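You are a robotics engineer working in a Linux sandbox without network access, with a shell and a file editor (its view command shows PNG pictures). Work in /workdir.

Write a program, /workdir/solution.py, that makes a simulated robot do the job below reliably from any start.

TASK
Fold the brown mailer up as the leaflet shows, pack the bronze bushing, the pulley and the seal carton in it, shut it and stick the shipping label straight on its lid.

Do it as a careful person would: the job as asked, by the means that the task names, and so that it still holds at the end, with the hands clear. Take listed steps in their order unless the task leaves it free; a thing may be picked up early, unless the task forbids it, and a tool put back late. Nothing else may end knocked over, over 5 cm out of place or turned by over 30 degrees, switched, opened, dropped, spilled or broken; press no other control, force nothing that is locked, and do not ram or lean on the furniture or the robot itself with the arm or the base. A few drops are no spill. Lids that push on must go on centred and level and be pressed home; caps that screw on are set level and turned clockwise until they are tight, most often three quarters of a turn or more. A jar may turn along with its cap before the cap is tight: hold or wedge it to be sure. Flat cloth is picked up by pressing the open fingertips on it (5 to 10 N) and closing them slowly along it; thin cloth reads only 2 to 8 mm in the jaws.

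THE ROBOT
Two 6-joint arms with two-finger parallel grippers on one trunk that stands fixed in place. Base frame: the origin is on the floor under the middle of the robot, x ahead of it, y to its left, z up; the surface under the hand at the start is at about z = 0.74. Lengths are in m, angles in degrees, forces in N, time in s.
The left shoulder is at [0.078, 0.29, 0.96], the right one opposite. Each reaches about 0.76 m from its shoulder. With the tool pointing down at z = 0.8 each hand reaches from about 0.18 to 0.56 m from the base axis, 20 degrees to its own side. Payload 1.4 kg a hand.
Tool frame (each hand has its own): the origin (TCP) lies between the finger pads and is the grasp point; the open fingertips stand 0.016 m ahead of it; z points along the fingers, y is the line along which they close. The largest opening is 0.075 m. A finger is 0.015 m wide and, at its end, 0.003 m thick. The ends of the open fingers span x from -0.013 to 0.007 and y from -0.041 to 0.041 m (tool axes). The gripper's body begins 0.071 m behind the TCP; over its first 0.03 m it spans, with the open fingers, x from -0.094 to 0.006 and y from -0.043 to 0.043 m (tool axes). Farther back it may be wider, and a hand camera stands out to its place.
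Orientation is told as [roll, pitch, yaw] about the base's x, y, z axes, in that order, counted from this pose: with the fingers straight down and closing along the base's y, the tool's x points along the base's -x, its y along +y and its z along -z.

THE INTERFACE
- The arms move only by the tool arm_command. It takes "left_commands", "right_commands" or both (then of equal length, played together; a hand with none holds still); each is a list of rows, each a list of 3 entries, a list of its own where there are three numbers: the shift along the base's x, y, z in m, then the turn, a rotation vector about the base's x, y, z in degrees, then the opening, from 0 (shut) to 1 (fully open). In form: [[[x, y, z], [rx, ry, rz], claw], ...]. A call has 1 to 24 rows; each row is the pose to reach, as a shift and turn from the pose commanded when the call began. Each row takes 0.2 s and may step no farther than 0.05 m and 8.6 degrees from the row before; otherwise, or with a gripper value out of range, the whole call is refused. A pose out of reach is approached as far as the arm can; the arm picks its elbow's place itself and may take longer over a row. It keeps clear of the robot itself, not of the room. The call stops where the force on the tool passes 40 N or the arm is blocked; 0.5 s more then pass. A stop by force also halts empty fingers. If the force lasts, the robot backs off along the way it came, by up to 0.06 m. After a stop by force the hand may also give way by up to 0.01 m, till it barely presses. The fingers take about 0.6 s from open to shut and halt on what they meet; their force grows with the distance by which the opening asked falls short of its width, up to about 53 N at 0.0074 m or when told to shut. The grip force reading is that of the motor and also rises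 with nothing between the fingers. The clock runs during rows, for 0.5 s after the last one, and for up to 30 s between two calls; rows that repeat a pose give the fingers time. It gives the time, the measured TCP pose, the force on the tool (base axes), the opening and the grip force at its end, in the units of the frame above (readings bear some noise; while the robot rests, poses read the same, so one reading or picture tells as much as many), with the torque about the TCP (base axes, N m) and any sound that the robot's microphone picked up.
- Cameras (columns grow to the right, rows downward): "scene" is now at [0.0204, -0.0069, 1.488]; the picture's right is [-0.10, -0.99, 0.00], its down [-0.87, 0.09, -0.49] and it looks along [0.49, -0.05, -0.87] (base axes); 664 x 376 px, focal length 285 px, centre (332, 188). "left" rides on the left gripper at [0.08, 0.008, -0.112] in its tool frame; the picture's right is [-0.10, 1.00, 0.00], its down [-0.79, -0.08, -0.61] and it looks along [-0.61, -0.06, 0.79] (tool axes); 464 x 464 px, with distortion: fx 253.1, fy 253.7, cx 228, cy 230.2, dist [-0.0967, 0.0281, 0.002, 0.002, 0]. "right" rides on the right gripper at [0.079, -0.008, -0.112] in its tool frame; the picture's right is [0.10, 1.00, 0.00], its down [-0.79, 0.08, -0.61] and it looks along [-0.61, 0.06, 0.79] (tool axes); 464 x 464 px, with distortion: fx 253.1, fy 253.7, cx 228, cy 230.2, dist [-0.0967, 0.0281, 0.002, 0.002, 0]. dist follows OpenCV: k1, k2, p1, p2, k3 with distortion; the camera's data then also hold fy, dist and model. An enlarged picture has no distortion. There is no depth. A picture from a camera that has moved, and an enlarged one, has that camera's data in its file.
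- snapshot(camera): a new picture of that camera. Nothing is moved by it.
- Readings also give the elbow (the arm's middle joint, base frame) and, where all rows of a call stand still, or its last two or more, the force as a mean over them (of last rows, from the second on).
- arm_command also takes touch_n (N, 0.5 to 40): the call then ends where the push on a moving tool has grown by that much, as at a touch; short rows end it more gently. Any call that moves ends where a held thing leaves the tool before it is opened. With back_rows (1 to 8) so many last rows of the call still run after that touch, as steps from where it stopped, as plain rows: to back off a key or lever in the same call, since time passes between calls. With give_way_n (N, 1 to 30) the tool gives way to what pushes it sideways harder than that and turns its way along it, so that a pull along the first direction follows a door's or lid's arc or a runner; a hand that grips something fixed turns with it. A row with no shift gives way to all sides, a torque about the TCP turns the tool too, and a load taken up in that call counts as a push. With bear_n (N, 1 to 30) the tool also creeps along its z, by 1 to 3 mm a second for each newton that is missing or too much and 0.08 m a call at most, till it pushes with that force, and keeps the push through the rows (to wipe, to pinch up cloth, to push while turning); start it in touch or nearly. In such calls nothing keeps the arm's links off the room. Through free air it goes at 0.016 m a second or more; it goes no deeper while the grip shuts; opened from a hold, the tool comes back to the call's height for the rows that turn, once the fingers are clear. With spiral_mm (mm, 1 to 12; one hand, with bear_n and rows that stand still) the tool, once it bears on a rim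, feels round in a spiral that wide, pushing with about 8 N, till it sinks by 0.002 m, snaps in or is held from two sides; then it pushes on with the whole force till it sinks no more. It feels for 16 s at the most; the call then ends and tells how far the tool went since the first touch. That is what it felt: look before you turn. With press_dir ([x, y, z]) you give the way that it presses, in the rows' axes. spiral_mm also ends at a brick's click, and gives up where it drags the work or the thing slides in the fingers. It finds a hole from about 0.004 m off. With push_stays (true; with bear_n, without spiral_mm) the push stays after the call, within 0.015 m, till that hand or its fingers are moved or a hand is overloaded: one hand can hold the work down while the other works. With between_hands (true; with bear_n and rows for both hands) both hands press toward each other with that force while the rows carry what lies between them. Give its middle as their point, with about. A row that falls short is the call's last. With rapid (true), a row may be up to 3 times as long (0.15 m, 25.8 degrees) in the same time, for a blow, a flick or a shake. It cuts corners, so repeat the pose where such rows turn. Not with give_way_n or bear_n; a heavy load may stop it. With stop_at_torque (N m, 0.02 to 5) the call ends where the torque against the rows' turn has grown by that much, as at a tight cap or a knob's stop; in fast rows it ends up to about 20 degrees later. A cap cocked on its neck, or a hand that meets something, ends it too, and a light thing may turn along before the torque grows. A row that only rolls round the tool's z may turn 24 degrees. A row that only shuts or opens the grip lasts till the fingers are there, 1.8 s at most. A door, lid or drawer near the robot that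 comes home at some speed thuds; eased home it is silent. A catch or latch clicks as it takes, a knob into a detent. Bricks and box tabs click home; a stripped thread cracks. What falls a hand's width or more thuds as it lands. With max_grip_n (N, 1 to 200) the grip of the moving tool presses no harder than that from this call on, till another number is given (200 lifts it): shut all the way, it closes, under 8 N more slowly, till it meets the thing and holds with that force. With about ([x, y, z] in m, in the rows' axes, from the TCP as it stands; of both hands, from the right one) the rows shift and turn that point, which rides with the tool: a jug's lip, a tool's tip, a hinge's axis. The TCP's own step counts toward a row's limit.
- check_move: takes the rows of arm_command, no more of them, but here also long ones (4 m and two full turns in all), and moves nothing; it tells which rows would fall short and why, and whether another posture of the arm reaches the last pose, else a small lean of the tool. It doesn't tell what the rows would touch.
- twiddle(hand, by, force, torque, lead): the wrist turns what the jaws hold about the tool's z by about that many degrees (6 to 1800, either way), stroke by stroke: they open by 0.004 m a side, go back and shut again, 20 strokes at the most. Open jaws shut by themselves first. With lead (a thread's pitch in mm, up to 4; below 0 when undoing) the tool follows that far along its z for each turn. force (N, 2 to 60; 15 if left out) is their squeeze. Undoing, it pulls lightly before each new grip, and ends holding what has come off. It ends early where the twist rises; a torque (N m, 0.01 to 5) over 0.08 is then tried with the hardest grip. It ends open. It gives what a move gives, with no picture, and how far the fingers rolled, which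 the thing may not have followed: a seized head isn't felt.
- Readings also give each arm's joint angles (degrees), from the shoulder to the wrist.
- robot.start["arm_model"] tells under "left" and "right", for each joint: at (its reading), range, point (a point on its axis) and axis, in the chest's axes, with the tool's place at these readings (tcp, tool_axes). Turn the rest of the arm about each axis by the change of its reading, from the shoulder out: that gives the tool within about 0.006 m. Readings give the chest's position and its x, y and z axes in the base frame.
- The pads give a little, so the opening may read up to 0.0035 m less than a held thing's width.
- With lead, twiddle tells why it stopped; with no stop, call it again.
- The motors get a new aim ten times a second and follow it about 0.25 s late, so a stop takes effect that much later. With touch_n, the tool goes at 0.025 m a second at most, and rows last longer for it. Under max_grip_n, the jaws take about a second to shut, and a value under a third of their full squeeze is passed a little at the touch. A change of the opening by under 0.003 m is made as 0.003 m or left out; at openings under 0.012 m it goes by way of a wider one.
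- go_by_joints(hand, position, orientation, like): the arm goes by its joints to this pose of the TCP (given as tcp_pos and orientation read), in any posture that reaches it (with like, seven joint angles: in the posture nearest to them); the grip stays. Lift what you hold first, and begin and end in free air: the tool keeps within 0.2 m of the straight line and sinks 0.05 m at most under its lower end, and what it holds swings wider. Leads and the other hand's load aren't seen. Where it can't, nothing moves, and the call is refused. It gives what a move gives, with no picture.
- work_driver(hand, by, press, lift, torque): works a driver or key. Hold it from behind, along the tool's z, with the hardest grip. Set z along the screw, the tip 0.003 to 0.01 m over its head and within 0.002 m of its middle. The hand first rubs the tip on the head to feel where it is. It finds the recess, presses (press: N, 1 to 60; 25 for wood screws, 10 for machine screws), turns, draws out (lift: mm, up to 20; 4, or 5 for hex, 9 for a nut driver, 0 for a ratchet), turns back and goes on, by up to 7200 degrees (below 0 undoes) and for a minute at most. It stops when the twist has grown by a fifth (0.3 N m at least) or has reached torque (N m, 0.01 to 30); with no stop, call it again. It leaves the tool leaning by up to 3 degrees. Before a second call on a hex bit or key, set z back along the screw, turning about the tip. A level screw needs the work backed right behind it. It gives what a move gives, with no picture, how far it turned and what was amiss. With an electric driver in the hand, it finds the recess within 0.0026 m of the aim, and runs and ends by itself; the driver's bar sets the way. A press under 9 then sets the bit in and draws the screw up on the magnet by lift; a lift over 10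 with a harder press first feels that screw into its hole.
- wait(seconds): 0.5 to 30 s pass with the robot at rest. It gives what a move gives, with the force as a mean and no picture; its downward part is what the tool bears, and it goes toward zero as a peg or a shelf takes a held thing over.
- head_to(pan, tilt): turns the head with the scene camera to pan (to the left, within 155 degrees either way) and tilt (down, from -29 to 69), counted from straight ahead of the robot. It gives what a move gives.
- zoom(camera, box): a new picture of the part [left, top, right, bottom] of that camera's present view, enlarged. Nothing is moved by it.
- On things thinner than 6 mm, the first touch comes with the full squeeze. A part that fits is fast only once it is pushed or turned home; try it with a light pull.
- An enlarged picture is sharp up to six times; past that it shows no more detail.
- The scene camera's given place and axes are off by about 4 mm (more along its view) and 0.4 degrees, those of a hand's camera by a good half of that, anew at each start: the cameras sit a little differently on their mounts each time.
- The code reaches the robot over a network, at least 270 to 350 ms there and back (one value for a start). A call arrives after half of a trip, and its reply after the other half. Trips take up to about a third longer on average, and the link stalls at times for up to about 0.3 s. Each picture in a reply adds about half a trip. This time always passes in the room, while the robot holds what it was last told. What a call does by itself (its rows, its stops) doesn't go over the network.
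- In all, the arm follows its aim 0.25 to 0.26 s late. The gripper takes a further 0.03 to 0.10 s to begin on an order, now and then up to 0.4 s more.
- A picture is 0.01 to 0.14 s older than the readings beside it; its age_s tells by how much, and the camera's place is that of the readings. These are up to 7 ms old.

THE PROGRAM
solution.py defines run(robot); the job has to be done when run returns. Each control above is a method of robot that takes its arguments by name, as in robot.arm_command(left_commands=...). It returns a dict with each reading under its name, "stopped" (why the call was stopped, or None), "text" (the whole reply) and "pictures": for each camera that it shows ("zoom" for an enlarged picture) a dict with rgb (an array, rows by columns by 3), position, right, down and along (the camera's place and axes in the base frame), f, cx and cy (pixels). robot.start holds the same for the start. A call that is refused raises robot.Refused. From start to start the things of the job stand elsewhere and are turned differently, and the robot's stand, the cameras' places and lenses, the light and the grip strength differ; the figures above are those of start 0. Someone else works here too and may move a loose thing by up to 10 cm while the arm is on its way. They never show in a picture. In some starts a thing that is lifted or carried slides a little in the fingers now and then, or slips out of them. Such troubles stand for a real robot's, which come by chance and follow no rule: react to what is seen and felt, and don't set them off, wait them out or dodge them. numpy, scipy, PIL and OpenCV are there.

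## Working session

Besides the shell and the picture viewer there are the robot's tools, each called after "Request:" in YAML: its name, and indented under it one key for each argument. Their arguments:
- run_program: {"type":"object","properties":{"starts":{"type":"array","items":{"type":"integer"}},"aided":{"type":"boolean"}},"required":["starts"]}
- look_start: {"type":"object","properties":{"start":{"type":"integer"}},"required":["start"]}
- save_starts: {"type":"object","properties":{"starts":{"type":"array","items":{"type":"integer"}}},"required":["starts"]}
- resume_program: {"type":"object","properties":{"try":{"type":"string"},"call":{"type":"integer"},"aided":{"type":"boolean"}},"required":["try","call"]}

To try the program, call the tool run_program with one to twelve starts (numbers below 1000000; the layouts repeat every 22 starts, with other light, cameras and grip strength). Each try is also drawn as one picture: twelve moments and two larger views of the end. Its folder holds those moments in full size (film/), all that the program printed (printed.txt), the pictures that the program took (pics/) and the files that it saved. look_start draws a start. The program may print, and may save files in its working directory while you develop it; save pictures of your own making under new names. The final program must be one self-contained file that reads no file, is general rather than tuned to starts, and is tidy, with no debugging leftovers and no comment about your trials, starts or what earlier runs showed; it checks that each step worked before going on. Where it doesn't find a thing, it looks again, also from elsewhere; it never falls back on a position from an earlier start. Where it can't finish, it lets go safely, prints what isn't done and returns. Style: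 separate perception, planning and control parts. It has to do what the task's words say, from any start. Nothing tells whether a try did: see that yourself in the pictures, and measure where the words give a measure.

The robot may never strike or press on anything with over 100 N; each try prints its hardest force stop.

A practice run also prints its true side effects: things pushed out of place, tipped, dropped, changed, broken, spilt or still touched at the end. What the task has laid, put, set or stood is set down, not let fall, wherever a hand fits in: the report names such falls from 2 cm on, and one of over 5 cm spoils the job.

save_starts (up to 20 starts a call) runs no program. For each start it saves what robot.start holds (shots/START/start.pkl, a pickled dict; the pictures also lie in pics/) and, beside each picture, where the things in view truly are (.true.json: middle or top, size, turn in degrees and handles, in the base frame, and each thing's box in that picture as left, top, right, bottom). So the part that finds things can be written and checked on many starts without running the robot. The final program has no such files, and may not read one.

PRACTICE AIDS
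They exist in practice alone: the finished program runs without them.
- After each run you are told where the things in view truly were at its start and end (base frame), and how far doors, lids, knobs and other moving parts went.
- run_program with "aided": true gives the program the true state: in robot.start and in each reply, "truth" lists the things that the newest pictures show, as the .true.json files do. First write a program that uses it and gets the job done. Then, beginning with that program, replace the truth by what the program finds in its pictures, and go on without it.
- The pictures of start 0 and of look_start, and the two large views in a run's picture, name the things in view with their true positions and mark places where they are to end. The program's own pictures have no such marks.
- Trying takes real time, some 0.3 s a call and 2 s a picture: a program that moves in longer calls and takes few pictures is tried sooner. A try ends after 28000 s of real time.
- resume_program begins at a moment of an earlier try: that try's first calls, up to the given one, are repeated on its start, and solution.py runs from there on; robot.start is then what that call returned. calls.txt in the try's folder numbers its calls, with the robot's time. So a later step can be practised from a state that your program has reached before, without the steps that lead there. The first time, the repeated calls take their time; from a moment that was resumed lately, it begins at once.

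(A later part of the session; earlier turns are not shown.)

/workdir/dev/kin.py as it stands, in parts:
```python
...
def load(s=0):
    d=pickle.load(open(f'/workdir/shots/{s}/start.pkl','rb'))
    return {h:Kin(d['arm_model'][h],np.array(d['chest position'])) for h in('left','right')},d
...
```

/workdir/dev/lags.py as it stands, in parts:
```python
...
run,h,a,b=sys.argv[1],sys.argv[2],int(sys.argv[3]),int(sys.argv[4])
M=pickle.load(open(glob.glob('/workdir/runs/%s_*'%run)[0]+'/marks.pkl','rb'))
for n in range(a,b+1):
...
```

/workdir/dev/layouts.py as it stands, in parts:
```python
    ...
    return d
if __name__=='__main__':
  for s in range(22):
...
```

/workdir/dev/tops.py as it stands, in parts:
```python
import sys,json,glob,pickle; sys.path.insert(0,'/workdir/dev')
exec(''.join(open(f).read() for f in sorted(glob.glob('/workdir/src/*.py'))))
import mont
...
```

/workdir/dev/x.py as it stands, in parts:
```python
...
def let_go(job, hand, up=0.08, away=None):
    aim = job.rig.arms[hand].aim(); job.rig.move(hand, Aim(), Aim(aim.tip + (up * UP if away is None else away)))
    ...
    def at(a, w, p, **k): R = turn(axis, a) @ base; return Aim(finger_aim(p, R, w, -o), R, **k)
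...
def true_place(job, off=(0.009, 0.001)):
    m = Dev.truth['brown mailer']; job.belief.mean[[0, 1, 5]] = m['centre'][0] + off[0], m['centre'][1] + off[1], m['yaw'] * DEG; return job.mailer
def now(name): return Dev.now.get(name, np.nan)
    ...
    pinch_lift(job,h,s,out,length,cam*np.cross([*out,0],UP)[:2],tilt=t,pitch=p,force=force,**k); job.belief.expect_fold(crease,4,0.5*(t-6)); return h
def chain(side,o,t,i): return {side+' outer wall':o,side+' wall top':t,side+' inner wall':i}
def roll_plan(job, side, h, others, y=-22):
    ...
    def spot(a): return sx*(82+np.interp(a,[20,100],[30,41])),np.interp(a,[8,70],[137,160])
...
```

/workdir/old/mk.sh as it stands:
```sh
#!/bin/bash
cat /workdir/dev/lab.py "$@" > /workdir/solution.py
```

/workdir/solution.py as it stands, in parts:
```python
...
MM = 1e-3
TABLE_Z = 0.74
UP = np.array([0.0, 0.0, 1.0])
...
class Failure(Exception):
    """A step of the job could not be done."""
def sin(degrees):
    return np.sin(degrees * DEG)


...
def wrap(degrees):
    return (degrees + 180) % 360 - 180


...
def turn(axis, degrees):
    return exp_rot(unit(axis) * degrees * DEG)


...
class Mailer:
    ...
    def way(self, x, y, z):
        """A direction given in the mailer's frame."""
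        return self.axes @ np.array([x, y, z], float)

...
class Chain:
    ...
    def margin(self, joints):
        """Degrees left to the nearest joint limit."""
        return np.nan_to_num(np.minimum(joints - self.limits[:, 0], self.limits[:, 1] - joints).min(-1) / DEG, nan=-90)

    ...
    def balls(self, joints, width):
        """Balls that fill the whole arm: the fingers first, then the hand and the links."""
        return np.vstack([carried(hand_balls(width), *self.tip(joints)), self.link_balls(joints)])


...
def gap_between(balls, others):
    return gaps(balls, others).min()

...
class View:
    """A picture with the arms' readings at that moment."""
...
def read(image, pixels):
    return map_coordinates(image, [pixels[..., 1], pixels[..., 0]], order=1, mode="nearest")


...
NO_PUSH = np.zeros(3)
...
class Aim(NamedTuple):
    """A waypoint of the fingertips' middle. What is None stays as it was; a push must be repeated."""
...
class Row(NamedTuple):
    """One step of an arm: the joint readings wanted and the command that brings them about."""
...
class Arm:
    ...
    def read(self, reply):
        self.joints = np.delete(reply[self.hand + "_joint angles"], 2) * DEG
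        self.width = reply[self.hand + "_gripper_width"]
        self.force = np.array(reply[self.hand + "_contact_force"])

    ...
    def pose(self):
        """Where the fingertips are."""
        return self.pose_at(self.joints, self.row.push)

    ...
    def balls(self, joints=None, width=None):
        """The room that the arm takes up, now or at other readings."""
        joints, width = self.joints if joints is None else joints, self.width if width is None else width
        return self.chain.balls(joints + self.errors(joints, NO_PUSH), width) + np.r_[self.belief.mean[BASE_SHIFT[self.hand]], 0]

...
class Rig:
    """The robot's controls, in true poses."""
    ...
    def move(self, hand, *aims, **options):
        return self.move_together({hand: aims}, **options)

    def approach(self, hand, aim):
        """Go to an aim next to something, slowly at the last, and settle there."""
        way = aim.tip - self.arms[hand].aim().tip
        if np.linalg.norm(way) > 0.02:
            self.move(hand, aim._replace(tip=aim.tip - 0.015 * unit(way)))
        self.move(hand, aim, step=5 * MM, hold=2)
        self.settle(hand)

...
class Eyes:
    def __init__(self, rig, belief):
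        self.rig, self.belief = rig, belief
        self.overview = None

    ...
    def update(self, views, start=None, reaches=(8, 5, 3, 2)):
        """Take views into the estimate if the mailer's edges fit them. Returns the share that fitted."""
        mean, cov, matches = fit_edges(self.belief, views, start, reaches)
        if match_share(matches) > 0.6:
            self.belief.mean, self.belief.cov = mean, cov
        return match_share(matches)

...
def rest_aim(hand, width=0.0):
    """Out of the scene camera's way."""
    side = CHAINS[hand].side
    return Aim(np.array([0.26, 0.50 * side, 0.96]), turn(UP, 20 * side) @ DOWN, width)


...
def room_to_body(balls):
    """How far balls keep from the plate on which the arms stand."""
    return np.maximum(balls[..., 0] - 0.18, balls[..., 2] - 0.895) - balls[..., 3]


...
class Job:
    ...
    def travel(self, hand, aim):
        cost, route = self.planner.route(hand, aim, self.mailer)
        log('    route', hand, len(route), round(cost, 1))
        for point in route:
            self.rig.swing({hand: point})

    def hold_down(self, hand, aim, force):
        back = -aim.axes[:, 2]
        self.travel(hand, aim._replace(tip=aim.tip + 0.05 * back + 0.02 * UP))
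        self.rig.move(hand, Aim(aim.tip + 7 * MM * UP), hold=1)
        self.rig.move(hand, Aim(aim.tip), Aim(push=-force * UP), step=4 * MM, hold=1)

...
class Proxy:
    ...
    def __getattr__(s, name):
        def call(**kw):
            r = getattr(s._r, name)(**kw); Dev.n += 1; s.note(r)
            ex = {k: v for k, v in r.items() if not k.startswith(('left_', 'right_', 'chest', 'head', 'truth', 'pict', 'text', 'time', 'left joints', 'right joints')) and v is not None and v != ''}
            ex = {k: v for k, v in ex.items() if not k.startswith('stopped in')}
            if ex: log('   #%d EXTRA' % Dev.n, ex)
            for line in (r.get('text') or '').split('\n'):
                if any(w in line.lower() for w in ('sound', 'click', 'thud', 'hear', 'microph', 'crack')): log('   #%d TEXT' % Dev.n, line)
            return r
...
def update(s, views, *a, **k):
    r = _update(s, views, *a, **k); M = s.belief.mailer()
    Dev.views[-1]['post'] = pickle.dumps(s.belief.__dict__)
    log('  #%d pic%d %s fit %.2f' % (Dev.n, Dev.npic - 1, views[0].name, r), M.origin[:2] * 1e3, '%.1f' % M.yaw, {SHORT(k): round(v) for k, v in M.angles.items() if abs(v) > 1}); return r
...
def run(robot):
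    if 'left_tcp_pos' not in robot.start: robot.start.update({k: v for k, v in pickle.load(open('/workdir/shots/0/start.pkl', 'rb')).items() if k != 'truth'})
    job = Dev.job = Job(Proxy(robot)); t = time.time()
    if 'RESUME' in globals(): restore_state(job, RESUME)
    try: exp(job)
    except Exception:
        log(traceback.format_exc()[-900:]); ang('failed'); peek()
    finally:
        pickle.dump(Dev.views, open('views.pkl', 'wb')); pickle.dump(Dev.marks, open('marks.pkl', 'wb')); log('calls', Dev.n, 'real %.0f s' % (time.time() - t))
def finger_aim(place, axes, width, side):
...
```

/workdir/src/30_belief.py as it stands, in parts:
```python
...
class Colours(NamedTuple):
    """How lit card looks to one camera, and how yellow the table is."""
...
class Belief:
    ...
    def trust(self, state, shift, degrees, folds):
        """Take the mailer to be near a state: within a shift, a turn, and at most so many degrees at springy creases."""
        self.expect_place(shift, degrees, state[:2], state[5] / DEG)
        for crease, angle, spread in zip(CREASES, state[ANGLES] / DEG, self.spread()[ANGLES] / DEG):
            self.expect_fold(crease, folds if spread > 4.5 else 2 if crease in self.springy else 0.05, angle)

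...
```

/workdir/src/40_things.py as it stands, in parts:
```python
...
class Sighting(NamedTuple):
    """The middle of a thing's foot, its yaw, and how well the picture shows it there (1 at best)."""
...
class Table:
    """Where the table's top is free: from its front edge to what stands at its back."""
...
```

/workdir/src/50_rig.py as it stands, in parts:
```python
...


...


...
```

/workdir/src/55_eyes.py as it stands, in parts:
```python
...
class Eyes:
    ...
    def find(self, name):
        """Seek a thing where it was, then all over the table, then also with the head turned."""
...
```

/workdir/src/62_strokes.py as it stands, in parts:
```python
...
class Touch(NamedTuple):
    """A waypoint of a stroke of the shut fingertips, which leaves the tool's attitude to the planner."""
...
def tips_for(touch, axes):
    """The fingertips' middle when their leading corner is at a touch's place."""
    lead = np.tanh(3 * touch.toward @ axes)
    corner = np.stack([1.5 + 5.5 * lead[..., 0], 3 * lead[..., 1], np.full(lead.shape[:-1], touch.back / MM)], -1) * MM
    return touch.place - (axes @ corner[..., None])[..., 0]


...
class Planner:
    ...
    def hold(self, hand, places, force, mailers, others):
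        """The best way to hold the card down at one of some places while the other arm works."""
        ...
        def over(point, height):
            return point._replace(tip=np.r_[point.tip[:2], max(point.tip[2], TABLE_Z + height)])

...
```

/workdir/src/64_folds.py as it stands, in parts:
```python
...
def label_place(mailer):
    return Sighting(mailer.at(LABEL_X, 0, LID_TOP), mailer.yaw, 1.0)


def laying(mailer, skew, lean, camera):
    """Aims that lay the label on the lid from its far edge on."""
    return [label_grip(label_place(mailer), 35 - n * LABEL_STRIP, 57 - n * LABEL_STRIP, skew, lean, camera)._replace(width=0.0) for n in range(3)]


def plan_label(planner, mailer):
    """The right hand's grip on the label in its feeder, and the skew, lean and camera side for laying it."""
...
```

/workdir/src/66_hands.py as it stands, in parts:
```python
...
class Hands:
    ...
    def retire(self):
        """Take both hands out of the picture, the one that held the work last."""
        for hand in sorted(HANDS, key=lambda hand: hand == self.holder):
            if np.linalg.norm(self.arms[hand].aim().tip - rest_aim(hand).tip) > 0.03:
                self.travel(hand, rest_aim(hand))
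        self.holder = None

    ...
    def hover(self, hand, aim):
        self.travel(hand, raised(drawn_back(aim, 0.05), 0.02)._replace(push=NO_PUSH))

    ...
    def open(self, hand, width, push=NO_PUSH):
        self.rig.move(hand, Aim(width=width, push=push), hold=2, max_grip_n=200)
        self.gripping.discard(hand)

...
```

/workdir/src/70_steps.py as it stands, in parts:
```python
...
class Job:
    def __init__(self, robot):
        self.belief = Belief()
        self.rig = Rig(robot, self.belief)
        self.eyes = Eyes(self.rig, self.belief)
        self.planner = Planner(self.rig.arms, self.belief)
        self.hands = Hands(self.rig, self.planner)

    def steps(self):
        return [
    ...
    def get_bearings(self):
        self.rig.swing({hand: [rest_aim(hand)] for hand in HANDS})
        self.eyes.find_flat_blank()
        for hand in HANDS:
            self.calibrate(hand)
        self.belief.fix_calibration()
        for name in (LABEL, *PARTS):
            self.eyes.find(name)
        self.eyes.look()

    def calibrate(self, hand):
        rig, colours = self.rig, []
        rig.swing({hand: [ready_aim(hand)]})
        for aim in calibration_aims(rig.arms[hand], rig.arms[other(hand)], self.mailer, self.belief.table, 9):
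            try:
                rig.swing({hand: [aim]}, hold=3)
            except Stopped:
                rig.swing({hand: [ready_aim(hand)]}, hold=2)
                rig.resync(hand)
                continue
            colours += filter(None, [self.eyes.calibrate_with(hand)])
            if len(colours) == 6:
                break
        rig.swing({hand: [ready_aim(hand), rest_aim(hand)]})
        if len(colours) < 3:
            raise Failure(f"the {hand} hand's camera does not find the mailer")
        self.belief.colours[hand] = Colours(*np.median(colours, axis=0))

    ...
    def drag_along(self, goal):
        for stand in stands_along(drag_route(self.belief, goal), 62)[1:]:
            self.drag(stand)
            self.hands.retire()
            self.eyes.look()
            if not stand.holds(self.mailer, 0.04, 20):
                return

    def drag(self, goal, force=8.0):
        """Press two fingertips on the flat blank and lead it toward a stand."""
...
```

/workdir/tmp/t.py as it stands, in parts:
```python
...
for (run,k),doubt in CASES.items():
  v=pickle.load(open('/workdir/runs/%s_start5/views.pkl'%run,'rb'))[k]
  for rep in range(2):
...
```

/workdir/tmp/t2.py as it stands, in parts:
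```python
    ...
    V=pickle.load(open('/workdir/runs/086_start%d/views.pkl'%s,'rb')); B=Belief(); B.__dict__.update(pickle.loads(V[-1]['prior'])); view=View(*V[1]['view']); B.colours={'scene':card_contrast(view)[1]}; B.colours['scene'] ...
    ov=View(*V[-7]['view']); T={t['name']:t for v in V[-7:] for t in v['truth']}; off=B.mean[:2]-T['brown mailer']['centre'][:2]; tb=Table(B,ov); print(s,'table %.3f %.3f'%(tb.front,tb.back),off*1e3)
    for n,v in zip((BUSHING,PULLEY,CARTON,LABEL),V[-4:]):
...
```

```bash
        self.raise_wall("right", "front wall", phases, {"front wall": 88, "back wall": 88, "left front ear": -44, "right front ear": -44})

    def raise_wall(self, hand, wall, phases, rest, away=None):
        """Swing a wall up and press it far past upright, against its ears, till the crease has set."""
        rig, mailer = self.rig, self.mailer
        entry, lift, swing, crease = phases
        self.hands.enter(hand, entry)
        self.belief.expect(rest)
        if lift:
            rig.move(hand, lift[0], step=8 * MM, hold=2)
            rig.move(hand, *lift[1:], step=9 * MM)
        offset = self.hands.follow(hand, swing)
        for aim, force in zip(crease, (12, 18, 20)):
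            toward = unit(aim.push)
            offset = offset - toward * (offset @ toward)
            rig.move(hand, aim._replace(tip=aim.tip + offset, push=force * toward), step=8 * MM, hold=2)
        for force in (24, 28, 32):
            rig.wait(2)
            if fold_reached(mailer, wall, rig.arms[hand].pose()[0]) > 158:
                break
            rig.move(hand, Aim(push=force * toward), hold=1)
        rig.wait(6)
        self.hands.retrace(hand, swing + crease, away)
        self.hands.let_go(other(hand))

    def fold_ears(self):
        for side, end in itertools.product(HANDS, ("back", "front")):
            self.fold(f"{side} {end} ear", 80, self.fold_ear, side, end)

    def fold_ear(self, side, end):
        self.shift_to(stand_for_sides(self.belief), 0.02)
        self.achieve(f"easing the {end} wall", lambda: self.mailer.angles[end + " wall"] < 91, self.nudge, side, end, 55, 48, 74)
        spots = [(-60 * SIGN[side], y) for y in (-15, 15)]
        entry, fold = self.held_stroke(side, lambda mailer: ear_touches(mailer, side, end), spots, 15)
        self.hands.enter(side, entry)
        self.belief.expect({f"{side} {end} ear": 95, end + " wall": 78})
        self.hands.follow(side, fold, stride=6, limit=0.0)
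        self.rig.wait(1)
        self.hands.retrace(side, fold[-7:])
        self.hands.let_go(other(side))

    def nudge(self, hand, end, x, height, goal):
        spots = [(-60 * SIGN[hand], y) for y in (-15, 15)]
        entry, push = self.held_stroke(hand, lambda mailer: nudge_touches(mailer, end, SIGN[hand] * x, height, goal), spots, 15)
        self.hands.enter(hand, entry)
        self.belief.expect({end + " wall": goal})
        self.rig.move(hand, *push, step=5 * MM, hold=2)
        self.hands.retrace(hand, entry[-1:] + push[:1])
        self.hands.let_go(other(hand))

    def set_wall_upright(self, end):
        if self.mailer.angles[end + " wall"] > 90:
            self.nudge("right", end, 55, 48, 86)
        else:
            self.nudge("right", end, *((82, 35, 93) if end == "back" else (35, 45, 93)))

    def roll_sides(self):
        for side in ("right", "left"):
            self.achieve(f"the {side} side wall", lambda: self.is_rolled(side), self.roll, side)
        self.belief.hold_fast({"front wall": 90, "back wall": 90})

    def is_rolled(self, side):
        return side + " outer wall" not in self.belief.springy and self.mailer.angles[side + " outer wall"] > 80

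    def roll(self, side):
        """Stand a side up, roll its end over the ears and push it down inside till its tabs click."""
        rig, hands = self.rig, self.hands
        self.shift_to(stand_for_sides(self.belief), 0.02)
        if not self.is_rolled(other(side)):
            for end in ("back", "front"):
                self.achieve(f"righting the {end} wall", lambda: 83 < self.mailer.angles[end + " wall"] < 97, self.set_wall_upright, end)
        if self.mailer.angles[side + " outer wall"] < 8:
            self.fold(side + " inner wall", 9, self.bend_up, side + " inner wall")
        spots = [(-50 * SIGN[side], y) for y in (-15, 15)]
        entry, lift = self.held_stroke(side, lambda mailer: roll_touches(self.planner, mailer, side), spots, 20)
        over, level, down, out = roll_jaws(self.mailer, side, lift[-1])
        hands.enter(side, entry)
        self.belief.expect({**side_chain(side, 45, 25, 35), "front wall": None, "back wall": None})
        clicks = rig.clicks
        rig.move(side, lift[0], step=8 * MM, hold=1)
        hands.follow(side, lift[1:], stride=3, limit=0.0, step=12 * MM)
        rig.move(side, *over, hold=1)
        hands.follow(side, level, step=4 * MM)
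        hands.follow(side, down, stride=2, limit=0.0, step=5 * MM)
        hands.grip(side, 25)
        for force in (12, 15, 10):
            foot = np.r_[rig.arms[side].pose()[0][:2], TABLE_Z + 6 * MM]
            rig.move(side, Aim(width=0.02), Aim(foot + 0.022 * UP), step=6 * MM, hold=1, may_slip=3, max_grip_n=200)
            hands.grip(side, force)
            rig.move(side, Aim(foot, push=-(2 * force + 2) * UP), Aim(), step=4 * MM, hold=1, may_slip=3)
            if rig.clicks > clicks:
                self.belief.hold_fast(rolled_side(side))
                break
        hands.open(side, 0.03)
        rig.move(side, out, may_slip=3)
        hands.let_go(other(side))

    def hold_front_wall(self, hand, others):
        planned = self.mailer
        aim = plan_wall_hold(self.planner, planned, hand, others)
        self.hands.hover(hand, aim)
        self.confirm(planned)
        self.hands.holder = hand
        self.rig.approach(hand, aim._replace(push=NO_PUSH))
        self.hands.grip(hand, 30)
        self.rig.move(hand, Aim(push=aim.push), hold=1)
        self.eyes.glance()

    def fold_lid_flaps(self):
        self.fold("tuck flap", 60, self.fold_tuck_flap)
        for side in HANDS:
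            self.fold(side + " lid wing", 82, self.fold_wing, side)

    def fold_tuck_flap(self, hand="left"):
        self.shift_to(stand_for_lid(self.belief), 0.02)
        rig, planner, holder = self.rig, self.planner, other(hand)
        self.hold_front_wall(holder, planner.swept(hand, plan_tuck(planner, self.mailer, hand, planner.idle(holder))))
        coming, first, *bend, last = plan_tuck(planner, self.mailer, hand, None)
        self.hands.enter(hand, [coming._replace(width=0.04), first._replace(width=0.04)])
        self.belief.expect({"tuck flap": 71, "lid": -35})
        self.hands.grip(hand, 25)
        bend = [aim._replace(width=None) for aim in bend]
        rig.move(hand, *bend, spin=7, hold=5)
        rig.move(hand, *bend[-2:-4:-1], last._replace(width=None), spin=7, hold=1)
        self.hands.release(hand, 0.03)
        self.hands.release(holder)

    def fold_wing(self, side):
        self.shift_to(stand_for_lid(self.belief), 0.02)
        planner, holder = self.planner, other(side)
        self.hold_front_wall(holder, planner.swept(side, sum(planner.stroke(side, wing_touches(self.mailer, side), planner.idle(holder)), [])))
        entry, fold = planner.stroke(side, wing_touches(self.mailer, side))
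        self.hands.enter(side, entry)
        self.belief.expect({side + " lid wing": 93, "lid": -39, "tuck flap": None})
        self.hands.follow(side, fold, stride=2, limit=0.008)
        self.hands.retrace(side, fold[-9:])
        self.hands.release(holder)

    # ---------------------------------------------------------------------- the parts

    def is_aside(self, name, zone):
        """Whether a part is out of the way and can be taken with a nearly upright hand."""
        place = self.belief.things[name].place
        return room_from(zone, place) > 0.045 and np.hypot(*(place - CHAINS["left"].base)[:2]) < 0.55

    def set_aside(self, name, zone):
        self.eyes.find(name)
        self.carry(name, parking_places(self.belief, zone, name)[:3], 0.03, 0.035)
        self.hands.retire()
        self.eyes.find(name)

    def pack(self):
        for name in PARTS:
            self.achieve(f"packing the {name}", lambda: is_packed(self.belief.things[name], self.mailer), self.pack_part, name, tries=4)

    def pack_part(self, name):
        if not is_packed(self.eyes.find(name), self.mailer):
            self.shift_to(stand_for_lid(self.belief), 0.025)
            self.carry(name, [self.mailer.at(SLOTS[name], y, 2.8) for y in (-8, -4, 0, 4, 8)], 0.004, 0.1)
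            self.hands.retire()
            self.eyes.find(name)

    def carry(self, name, places, opening, height):
        """Take a part with the left hand and set it down at one of some places, coming down from a height."""
        rig, hands, arm = self.rig, self.hands, self.rig.arms["left"]
        self.planner.target, planned, sighting = name, self.mailer, self.belief.things[name]
        take, put, width = plan_carry(self.planner, name, places, opening)
        hands.travel("left", drawn_back(take, 0.08)._replace(width=JAW_SPAN), hold=3)
        near = self.eyes.sight_from("left", name, sighting.place, 0.03)
        if near is None or np.linalg.norm(near.place - sighting.place) > 0.02 or name == CARTON and abs(sin(near.yaw - sighting.yaw)) > 0.25:
            raise Failure(f"the {name} has been moved")
        take = take._replace(tip=take.tip + near.place - sighting.place, width=JAW_SPAN)
        rig.approach("left", raised(take, 0.012))
        rig.move("left", raised(take, -3 * MM)._replace(push=-2 * UP), step=4 * MM, hold=2)
        if abs(hands.grip("left", 10 if name == CARTON else 200) - width + 2 * MM) > 7 * MM:
            raise Failure(f"the {name} is not square in the grip")
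        try:
            rig.move("left", Aim(take.tip + 0.01 * UP), Aim(take.tip + 0.035 * UP), step=10 * MM, hold=1)
            hands.travel("left", self.above(put, height))
            if height > 0.05:
                self.confirm(planned)
            self.set_down(put, height, width)
        except Failure:
            if "left" in hands.gripping and arm.width > width - 0.01:
                hands.back_out("left")
                hands.travel("left", self.above(take, 0.035))
                self.set_down(take, 0.035, width)
            raise
        self.belief.things[name] = sighting._replace(place=min(places, key=lambda place: np.linalg.norm(place - put.tip)))

    @staticmethod
    def above(aim, height):
        """An aim some way up, half along the tool's lean, with the fingers left as they are."""
        slope = aim.axes[:, 2] * [0.5, 0.5, 1] / aim.axes[2, 2]
        return Aim(aim.tip + height * slope, aim.axes)

    def set_down(self, aim, height, width):
        rig = self.rig
        rig.approach("left", self.above(aim, 0.6 * height))
        if rig.arms["left"].width < width - 0.01:
            raise Failure("the part has slipped out")
        rig.move("left", Aim(aim.tip + 0.01 * UP), hold=1)
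        rig.move("left", Aim(aim.tip), step=4 * MM, hold=1, may_slip=1)
        self.hands.open("left", rig.arms["left"].width + (0.009 if height > 0.05 else 0.025))
        rig.move("left", self.above(aim, max(height, 0.05)))

    # ---------------------------------------------------------------------- the lid and the label

    def shut(self):
        self.achieve("the lid", lambda: self.mailer.angles["lid"] > 82 and "lid" not in self.belief.springy, self.shut_lid)

    def shut_lid(self):
        if self.mailer.angles["lid"] < 68:
            self.swing_lid_down()
            self.hands.retire()
            self.eyes.look(polish=False)
        if self.mailer.angles["lid"] > 62:
            self.press_lid()

    def swing_lid_down(self):
        rig, planned = self.rig, self.mailer
        hand, aims = plan_shut(self.planner, planned)
        self.hands.travel(hand, drawn_back(aims[0], 0.04))
        self.confirm(planned)
        rig.approach(hand, drawn_back(aims[0], 0.012))
        self.belief.expect({"lid": 78, "tuck flap": 100})
        rig.move(hand, *aims[:3], step=10 * MM, hold=1, may_slip=3)
        self.hands.follow(hand, aims[3:], limit=0.0, step=8 * MM)
        rig.move(hand, Aim(), raised(Aim(aims[-1].tip), 8 * MM), hold=2, may_slip=3)
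        rig.move(hand, raised(Aim(aims[-1].tip), 0.08), may_slip=3)

    def press_lid(self, hand="left"):
        entry, push = self.planner.stroke(hand, press_touches(self.mailer))
        self.hands.enter(hand, entry)
        self.hands.follow(hand, push, limit=0.0, step=5 * MM)
        self.rig.wait(2)
        felt = (self.rig.arms[hand].pose()[0][2] - TABLE_Z) / MM
        self.hands.let_go(hand)
        self.belief.expect({"lid": 88})
        self.hands.retire()
        self.eyes.look(polish=False)
        if felt < LID_TOP + 6 and self.mailer.angles["lid"] > 78:
            self.belief.hold_fast({"lid": 90, "tuck flap": 90, "left lid wing": 90, "right lid wing": 90})

    def label(self):
        self.achieve("the label", lambda: self.belief.things[LABEL].place[2] < FEEDER_TOP - MM, self.stick_label)
        goal, label = label_place(self.mailer), self.belief.things[LABEL]
        if abs(sin(label.yaw - goal.yaw)) > sin(6) or np.linalg.norm(label.place - goal.place) > 0.015:
            raise Failure("the label is not straight on the lid")

    def stick_label(self):
        rig, hands, planned = self.rig, self.hands, self.mailer
        self.planner.target, label = LABEL, self.eyes.find(LABEL)
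        take, way = plan_label(self.planner, planned)
        hands.travel("right", raised(drawn_back(take, 0.03), 0.05))
        if np.linalg.norm(self.eyes.spot(LABEL, label.place).place - label.place) > 0.006:
            raise Failure("the label has been moved")
        rig.move("right", drawn_back(take, 0.035), hold=2)
        rig.approach("right", take)
        hands.grip("right", 20)
        peel = turn(UP, label.yaw) @ [0, 0.38, 0.92]
        rig.move("right", Aim(take.tip + 0.05 * peel), Aim(take.tip + 0.05 * peel + 0.035 * UP), step=4 * MM, hold=1)
        if self.eyes.spot(LABEL, label.place, 0.02).quality > 0.8:
            raise Failure("the label has stayed in its feeder")
        hands.travel("right", raised(laying(planned, *way)[0], 0.05))
        self.eyes.glance()
        self.lay_label(laying(self.mailer, *way))
        hands.retire()
        sighting = self.eyes.spot(LABEL, label_place(self.mailer).place)
        if sighting.quality > 0.5:
            self.belief.things[LABEL] = sighting

    def lay_label(self, aims):
        rig, hands, mailer = self.rig, self.hands, self.mailer
        rig.approach("right", raised(aims[0], 8 * MM))
        for aim in aims:
            rig.move("right", aim, step=4 * MM, hold=2, may_slip=1)
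        press = self.planner.hold("left", [mailer.at(LABEL_X + x, 22, LID_TOP) for x in (-20, -10, 0)], 6, [mailer], None)
        hands.hover("left", press)
        hands.hold_down("left", press, 6)
        rig.move("right", Aim(aims[-1].tip + 4 * MM * UP), may_slip=1)
        hands.open("right", 0.012)
        rig.move("right", Aim(aims[-1].tip + mailer.way(0, -0.03, 0.016)), step=4 * MM, hold=1)
        rig.move("right", Aim(aims[-1].tip + mailer.way(0, -0.04, 0.06)))
        hands.travel("right", rest_aim("right"))
        for y, x in itertools.product((22, 0, -24), (-22, 22)):
            dab = press._replace(tip=press.tip + mailer.at(LABEL_X + x, y, 0) - mailer.at(*(press.tip - mailer.origin)[:2] @ mailer.axes[:2, :2] / MM, 0))
            rig.move("left", Aim(), raised(rig.arms["left"].aim(), 0.012)._replace(push=NO_PUSH), raised(dab, 0.012), dab, Aim(push=-5 * UP), step=8 * MM, hold=1)
        hands.let_go("left")


def run(robot):
    job = Job(robot)
    steps = job.steps()
    for number, (_, step) in enumerate(steps):
        try:
            step()
        except Failure as trouble:
            job.hands.recover()
            print(f"Stopped: {trouble}. Not done: {', '.join(name for name, _ in steps[number:])}.")
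            return
    print("The mailer is folded, packed, shut and labelled.")
E
python3 - <<'E'
def sub(path,a,b):
    s=open(path).read(); assert s.count(a)==1,(path,a,s.count(a)); open(path,'w').write(s.replace(a,b))
sub('src/10_base.py','import copy\nimport re','import contextlib\nimport copy\nimport itertools\nimport re')
sub('src/10_base.py','''    def at(self, x, y, z):''','''    def moved(self, place, yaw):
        """The same mailer elsewhere."""
        return Mailer([*place, *self.placement[2:5], yaw * DEG], [self.angles[name] * DEG for name in CREASES])

    def at(self, x, y, z):''')
sub('src/50_rig.py','''class Row(NamedTuple):''','''def raised(aim, height):
    return aim._replace(tip=aim.tip + height * UP)


def drawn_back(aim, distance):
    return aim._replace(tip=aim.tip - distance * aim.axes[:, 2])


class Row(NamedTuple):''')
sub('src/55_eyes.py','''    def fitted(self''','''    def glance(self):
        """Bring the mailer's place up to date; hands may hide or bend parts of it."""
        belief = self.belief
        for margin in (0.03, 0.13):
            near = copy.deepcopy(belief)
            near.trust(belief.mean[:ANGLES.stop], 0.01, 3, 2)
            view = self.view_of(corners_of(belief.mailer()), margin)
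            state = self.fitted(view, ShapeSearch(near, view).best(belief.seen), 2)
            moved = np.linalg.norm(state[:2] - belief.mean[:2])
            belief.mean[PLACEMENT] = belief.seen[PLACEMENT] = state[PLACEMENT]
            if moved < margin:
                return

    def fitted(self''')
sub('src/62_strokes.py','max(aim.width, arm.width)','max(aim.width or 0.0, arm.width)')
sub('src/55_eyes.py','if name == LABEL else sighting','if name == LABEL and near[2] > FEEDER_TOP - MM else sighting')
sub('src/62_strokes.py','''            if name == LABEL:
''','''            if name == LABEL and sighting.place[2] > FEEDER_TOP - MM:
''')
E
echo done
```

```text
done
```

```bash
cd /workdir && python3 - <<'E'
def sub(path,a,b):
    s=open(path).read(); assert s.count(a)==1,(path,a,s.count(a)); open(path,'w').write(s.replace(a,b))
p='src/70_steps.py'
sub(p,'''            self.drag(stand)
            self.hands.retire()
            self.eyes.look()
''','''            self.drag(stand)
''')
s=open(p).read(); a=s.index('    def label(self):'); b=s.index('def run(robot)')
s=s[:a]+'''    def label(self):
        self.achieve("taking the label", lambda: self.label_grip is not None, self.take_label)
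        self.hands.travel("right", raised(laying(self.mailer, *self.label_grip)[0], 0.05))
        self.eyes.glance()
        self.lay_label(laying(self.mailer, *self.label_grip))
        self.hands.retire()
        self.eyes.look()
        goal = label_place(self.mailer)
        label = self.eyes.spot(LABEL, goal.place)
        if label.quality < 0.5 or abs(sin(label.yaw - goal.yaw)) > sin(6) or np.linalg.norm(label.place - goal.place) > 0.015:
            raise Failure("the label is not straight on the lid")

    def take_label(self):
        """Grip the edge that stands out of the feeder and peel the label off its liner."""
        rig, hands = self.rig, self.hands
        self.planner.target, label = LABEL, self.eyes.find(LABEL)
        take, grip = plan_label(self.planner, self.mailer)
        hands.travel("right", raised(drawn_back(take, 0.03), 0.05))
        if np.linalg.norm(self.eyes.spot(LABEL, label.place).place - label.place) > 0.01:
            raise Failure("the label has been moved")
        rig.move("right", drawn_back(take, 0.035), hold=2)
        rig.approach("right", take)
        hands.grip("right", 20)
        peeled = take.tip + turn(UP, label.yaw) @ [0, 0.019, 0.046]
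        rig.move("right", Aim(peeled), Aim(peeled + 0.04 * UP), step=4 * MM, hold=1)
        hands.retire()
        if self.eyes.spot(LABEL, label.place, 0.03).quality > 0.6:
            raise Failure("the label has stayed in its feeder")
        self.label_grip = grip

    def lay_label(self, aims):
        """Lay the label down from its far edge, hold it there, slip the fingers off and dab it on all over."""
        rig, hands, mailer = self.rig, self.hands, self.mailer
        rig.approach("right", raised(aims[0], 8 * MM))
        for aim in aims:
            rig.move("right", aim, step=4 * MM, hold=2, may_slip=1)
        press = self.planner.hold("left", [mailer.at(LABEL_X + x, 22, LID_TOP) for x in (-20, -10, 0)], 6, [mailer], None)
        hands.hover("left", press)
        hands.hold_down("left", press, 6)
        rig.move("right", Aim(aims[-1].tip + 4 * MM * UP), may_slip=1)
        hands.open("right", 0.012)
        rig.move("right", Aim(aims[-1].tip + mailer.way(0, -0.03, 0.016)), step=4 * MM, hold=1)
        rig.move("right", Aim(aims[-1].tip + mailer.way(0, -0.04, 0.06)))
        hands.travel("right", rest_aim("right"))
        for x, y in ((24, 22), (24, -2), (24, -25), (0, -25), (-24, -25), (-24, -2), (-24, 22)):
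            here = rig.arms["left"].aim().tip
            tip = tips_for(Touch(mailer.at(LABEL_X + x, y, LID_TOP), None, -UP), press.axes)
            rig.move("left", Aim(), Aim(here + 0.012 * UP), Aim(tip + 0.012 * UP), Aim(tip), Aim(push=-5 * UP), step=6 * MM, hold=1)
        hands.let_go("left")


'''+s[b:]
s=s.replace('''        self.hands = Hands(self.rig, self.planner)
''','''        self.hands = Hands(self.rig, self.planner)
        self.label_grip = None  # how the right hand holds the label, once it does
''')
open(p,'w').write(s)
sub('src/62_strokes.py','if name == LABEL and sighting.place[2] > FEEDER_TOP - MM:','if name == LABEL:')
E
mv dev/x.py old/x_087.py; mkdir -p old/exps; mv dev/e[0-9]*.py old/exps/
cat > dev/wrap.py <<'E'


# ---------------------------------------------------------------- development wrapper
import pickle, time, traceback, builtins
np.set_printoptions(suppress=True, precision=1, linewidth=220)
_log = open('log.txt', 'w')
def log(*a): builtins.print('  ' * Dev.depth + ' '.join(map(str, a)), file=_log, flush=True)
def print(*a): log('!!', *a)
SHORT = lambda k: ''.join(w[0] for w in k.replace('brown mailer ', '').replace('lid wing','Wing').replace('wall top','Top').replace('outer wall','Outer').replace('inner wall','Inner').split())
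class Dev:
    n = 0; truth = {}; now = {}; marks = {}; views = []; job = None; last = None; npic = 0; depth = 0; step = 0; shown = {}; trace = True; keep = True
_trace = open('trace.txt', 'w')
class Proxy:
    def __init__(s, robot): s._r = robot; s.start = robot.start; s.Refused = robot.Refused; s.note(robot.start)
    def note(s, r):
        Dev.last = r
        for t in r.get('truth') or []:
            Dev.truth[t['name']] = t
            if 'now' in t: Dev.now[t['name'].replace('brown mailer ', '')] = t['now']
    def __getattr__(s, name):
        def call(**kw):
            try: r = getattr(s._r, name)(**kw)
            except s.Refused as e: log('#%d REFUSED' % Dev.n, str(e)[:200]); raise
            Dev.n += 1; s.note(r)
            ex = {k: v for k, v in r.items() if not k.startswith(('left_', 'right_', 'chest', 'head', 'truth', 'pict', 'text', 'time', 'left joints', 'right joints', 'stopped in')) and v is not None and v != ''}
            if ex: log('#%d EXTRA' % Dev.n, str(ex)[:260])
            return r
        return call
def viewdata(v, rgb=True): return (v.name, {k: x for k, x in v.picture.items() if rgb or k != 'rgb'}, v.joints, v.widths)
def plain(b):
    d = dict(b.__dict__); d['colours'] = {k: tuple(v) for k, v in d['colours'].items()}; d['things'] = {k: tuple(v) for k, v in d['things'].items()}
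    t = d['table']; d['table'] = t and (t.front, t.back, (t.bare > .9)); return d
def unplain(b, d):
    b.__dict__.update(d); b.colours = {k: Colours(*v) for k, v in d['colours'].items()}; b.things = {k: Sighting(*v) for k, v in d['things'].items()}
    if d['table']: b.table = Table.__new__(Table); b.table.front, b.table.back, b.table.bare = d['table']
    return b
def snapshot_state(job):
    ov = job.eyes.overview
    import zlib
    return zlib.compress(pickle.dumps(dict(n=Dev.n, step=Dev.step, truth=Dev.truth, belief=plain(job.belief), rows={h: tuple(a.row) for h, a in job.rig.arms.items()},
        reads={h: (a.joints, a.width) for h, a in job.rig.arms.items()}, overview=ov and viewdata(ov, False), label=job.label_grip, gripping=job.hands.gripping)))
def restore_state(job, blob):
    import zlib
    d = pickle.loads(zlib.decompress(blob)); Dev.n = d['n']; Dev.step = d['step']; Dev.truth = {**d['truth'], **Dev.truth}; unplain(job.belief, d['belief']); job.label_grip = d['label']; job.hands.gripping = d['gripping']
    for h, a in job.rig.arms.items(): a.row = Row(*d['rows'][h]); a.joints, a.width = d['reads'][h]
    if d['overview']:
        n, p, j, w = d['overview']; job.eyes.overview = View(n, dict(p, rgb=np.zeros((376, 664, 3), np.uint8)), j, w)
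def mark(): Dev.marks[str(Dev.n)] = snapshot_state(Dev.job)
def changed():
    c = {SHORT(k): round(v) for k, v in sorted(Dev.now.items()) if abs(v - Dev.shown.get(k, 0)) > 2.5}
    Dev.shown.update({k: v for k, v in Dev.now.items() if SHORT(k) in c}); return ' '.join('%s=%d' % kv for kv in c.items())
def where():
    m = Dev.truth.get('brown mailer'); return '(%.0f,%.0f,%.0f%s)' % (m['centre'][0] * 1e3, m['centre'][1] * 1e3, m['yaw'], ' tilt %s' % m['tilt'] if m['tilt'] else '') if m else ''
def wrapped(cls, name, after, before=None):
    f = getattr(cls, name)
    def g(s, *a, **k):
        t = time.time(); x = before and before(s, *a, **k)
        r = f(s, *a, **k); after(s, r, a, time.time() - t); return r
    setattr(cls, name, g)
_play = Rig.play
def play(s, rows, hold=0, may_slip=0, **o):
    try: return _play(s, rows, hold, may_slip, **o)
    finally:
        M = Dev.job.mailer; out = []
        for h in rows:
            a = s.arms[h]; p = a.pose()[0]; f = lambda v: '[%.0f %.0f %.0f]' % tuple(v)
            out.append('%s %s lag%s F%s w%.0f' % (h[0], f(M.axes.T @ (p - M.origin) * 1e3), f(M.axes.T @ (a.aim().tip - p) * 1e3), f(M.axes.T @ a.force), a.width * 1e3))
        last = getattr(Dev, 'traced', {}); c = {k: v for k, v in Dev.now.items() if abs(v - last.get(k, 0)) > 1.5}; Dev.traced = {**last, **c}
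        w = where(); builtins.print('#%d' % Dev.n, ' | '.join(out), w if w != getattr(Dev, 'w', '') else '', ' '.join('%s=%.0f' % (SHORT(k), v) for k, v in sorted(c.items())), file=_trace, flush=True); Dev.w = w
Rig.play = play
def _view(s, v, a, t):
    Dev.npic += 1
    if Dev.keep:
        n, p, j, w = viewdata(v); Dev.views.append(dict(view=(n, dict(p, rgb=cv2.imencode('.png', p['rgb'])[1]), j, w), n=Dev.n, prior=pickle.dumps(dict(plain(Dev.job.belief), table=None)), truth=Dev.last.get('truth')))
wrapped(Rig, 'view', _view)
def _look(tag):
    def after(s, r, a, t):
        M = s.belief.mailer(); m = Dev.truth.get('brown mailer')
        err = ' '.join('%s%+.0f' % (SHORT(k), M.angles[k] - v) for k, v in sorted(Dev.now.items()) if k in M.angles and abs(M.angles[k] - v) > 5) if tag == 'look' else ''
        log('#%d %s p%d %.0fs' % (Dev.n, tag, Dev.npic - 1, t), where(), 'd(%.0f,%.0f,%.0f)' % (*(M.origin[:2] - m['centre'][:2]) * 1e3, wrap(M.yaw - m['yaw'])) if m else '(%.0f,%.0f,%.0f) %s' % (*M.origin[:2] * 1e3, M.yaw, {SHORT(k): round(v) for k, v in M.angles.items() if k in s.belief.springy}), changed() if tag == 'look' else '', 'ERR ' + err if err else '')
    return after
wrapped(Eyes, 'look', _look('look')); wrapped(Eyes, 'glance', _look('glance'))
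def _thing(name, r, tag):
    t = Dev.truth.get(name)
    log('#%d %s %s p%d' % (Dev.n, tag, name, Dev.npic - 1), 'NONE' if r is None else '(%.0f,%.0f,%.0f) q%.2f' % (*r.place[:2] * 1e3, r.yaw, r.quality), 'true (%.0f,%.0f,%.0f,%.0f) tilt %s' % (*np.array(t['centre']) * 1e3, t['yaw'], t['tilt']) if t else '')
wrapped(Eyes, 'spot', lambda s, r, a, t: _thing(a[0], r, 'spot')); wrapped(Eyes, 'sight_from', lambda s, r, a, t: _thing(a[1], r, 'hand'))
wrapped(Eyes, 'calibrate_with', lambda s, r, a, t: r is None and log('#%d calibration view unfit' % Dev.n))
wrapped(Eyes, 'find_flat_blank', lambda s, r, a, t: log('table %.3f %.3f' % (s.belief.table.front, s.belief.table.back), where()))
_room = require_room
def require_room(hand, cost):
    if cost > getattr(Dev, 'tell', 15): log('cost', hand, '%.0f' % cost, inspect_name())
    _room(hand, cost)
def inspect_name(): return '<'.join(f.name for f in traceback.extract_stack()[-3:-5:-1])
_achieve = Job.achieve
def achieve(s, goal, done, action, *arguments, **k):
    def act(*a):
        if Dev.depth == 0: mark()
        log('#%d > %s' % (Dev.n, goal)); builtins.print('>', goal, file=_trace); Dev.depth += 1
        try: action(*a)
        finally: Dev.depth -= 1
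    _achieve(s, goal, done, act, *arguments, **k)
Job.achieve = achieve
def run(robot):
    if 'left_tcp_pos' not in robot.start: robot.start.update({k: v for k, v in pickle.load(open('/workdir/shots/0/start.pkl', 'rb')).items() if k != 'truth'})
    job = Dev.job = Job(Proxy(robot)); t = time.time()
    if 'RESUME' in globals(): restore_state(job, RESUME)
    try:
        for Dev.step, (name, step) in list(enumerate(job.steps()))[Dev.step:LAST + 1]:
            mark(); log('#%d == %s (%.0f s)' % (Dev.n, name, time.time() - t)); step()
        log('FINISHED'); mark()
    except Failure as e: Dev.depth = 0; log('FAILED', e)
    except Exception: Dev.depth = 0; log('CRASH', traceback.format_exc()[-900:])
    finally:
        pickle.dump(Dev.views, open('views.pkl', 'wb')); pickle.dump(Dev.marks, open('marks.pkl', 'wb')); log('calls', Dev.n, 'real %.0f s' % (time.time() - t))
E
cat > dev/mk.py <<'E'
"python3 dev/mk.py LAST_STEP [RUN MARK] : builds a logging solution.py;  python3 dev/mk.py final : the plain program"
import sys,glob,pickle
def plain(): return ''.join(open(f).read() for f in sorted(glob.glob('/workdir/src/*.py')))
def source(last): return plain()+open('/workdir/dev/wrap.py').read()+'LAST=%s\n'%last
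def blob(run,mark):
    d=(glob.glob('/workdir/runs/%s'%run)+glob.glob('/workdir/runs/%s_*'%run))[0]; return d,pickle.load(open(d+'/marks.pkl','rb'))[mark]
if __name__=='__main__':
    s=plain() if sys.argv[1]=='final' else source(sys.argv[1])
    if len(sys.argv)>2:
        d,b=blob(*sys.argv[2:4]); s+='\nRESUME='+repr(b)+'\n'; print(d.split('/')[-1],'call',sys.argv[3])
    compile(s,'solution.py','exec'); open('/workdir/solution.py','w').write(s)
E
cat > dev/dry.py <<'E'
"python3 dev/dry.py RUN MARK [LAST] [python] : runs the plans with an ideal robot and ideal card"
import sys,os; sys.path.insert(0,'/workdir/dev'); import mk,pickle,numpy as np
os.makedirs('/workdir/tmp/dry%d'%os.getpid(),exist_ok=True); os.chdir('/workdir/tmp/dry%d'%os.getpid())
exec(compile(mk.source(sys.argv[3] if len(sys.argv)>3 else 8),'solution.py','exec'))
def log(*a): builtins.print('  '*Dev.depth+' '.join(map(str,a)),flush=True)
Dev.tell=float(os.environ.get('TELL',8))
class R:
    start=pickle.load(open('/workdir/shots/5/start.pkl','rb')); Refused=KeyError
job=Dev.job=Job(R()); restore_state(job,mk.blob(*sys.argv[1:3])[1]); B=job.belief
def play(s,rows,hold=0,may_slip=0,**o):
    n=max(map(len,rows.values())); gap=1; mar=99; low=9; body=9
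    for k in range(n):
        for h,r in rows.items(): a=s.arms[h]; a.row=r[min(k,len(r)-1)]; a.joints=a.row.wanted; a.width=max(a.row.width,getattr(Dev,'held',{}).get(h,0)); mar=min(mar,a.chain.margin(a.joints))
        L={h:a.balls() for h,a in s.arms.items()}
        gap=min(gap,gap_between(*L.values())); low=min([low]+[(L[h][66:,2]-L[h][66:,3]).min()-TABLE_Z for h in rows]); body=min([body]+[room_to_body(L[h][:-12]).min() for h in rows])
    Dev.n+=1
    if gap<0.025 or mar<4 or low<0.008 or body<0: log('!',[f.name for f in traceback.extract_stack()[-5:-1]],list(rows),'gap %.0f margin %.0f low %.0f body %.0f'%(gap*1e3,mar,low*1e3,body*1e3))
    return {}
Rig.play=play; Rig.settle=Rig.turn_head=Rig.wait=Rig.resync=lambda *a,**k:None
def look(s,**k): B.trust(B.mean[:22].copy(),.01,3,2); B.seen=B.mean[:22].copy()
def glance(s): B.seen[:6]=B.mean[:6]
Eyes.look,Eyes.glance=look,glance
Eyes.find=lambda s,n:B.things[n]; Eyes.sight_from=lambda s,h,n,*a:B.things[n]
Eyes.spot=lambda s,n,near,reach=.05:Sighting(near,job.mailer.yaw,float(reach>.04))
_grip=Hands.grip
def grip(s,h,f,width=0.0,push=NO_PUSH):
    t=job.planner.target; Dev.held={h:{CARTON:.044,PULLEY:.041,BUSHING:.038}.get(t,.058 if width else 0)}; job.rig.clicks+=1; return _grip(s,h,f,width,push)
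_open=Hands.open
def open_(s,*a): Dev.held={}; _open(s,*a)
Hands.grip,Hands.open=grip,open_
if len(sys.argv)>4: exec(sys.argv[4])
t=time.time()
for Dev.step,(name,step) in list(enumerate(job.steps()))[Dev.step:LAST+1]:
    log('#%d == %s (%.0f s)'%(Dev.n,name,time.time()-t)); step()
log('ok',Dev.n,'%.0f s'%(time.time()-t))
E
python3 dev/mk.py 0 && nproc
```

```text
2
```

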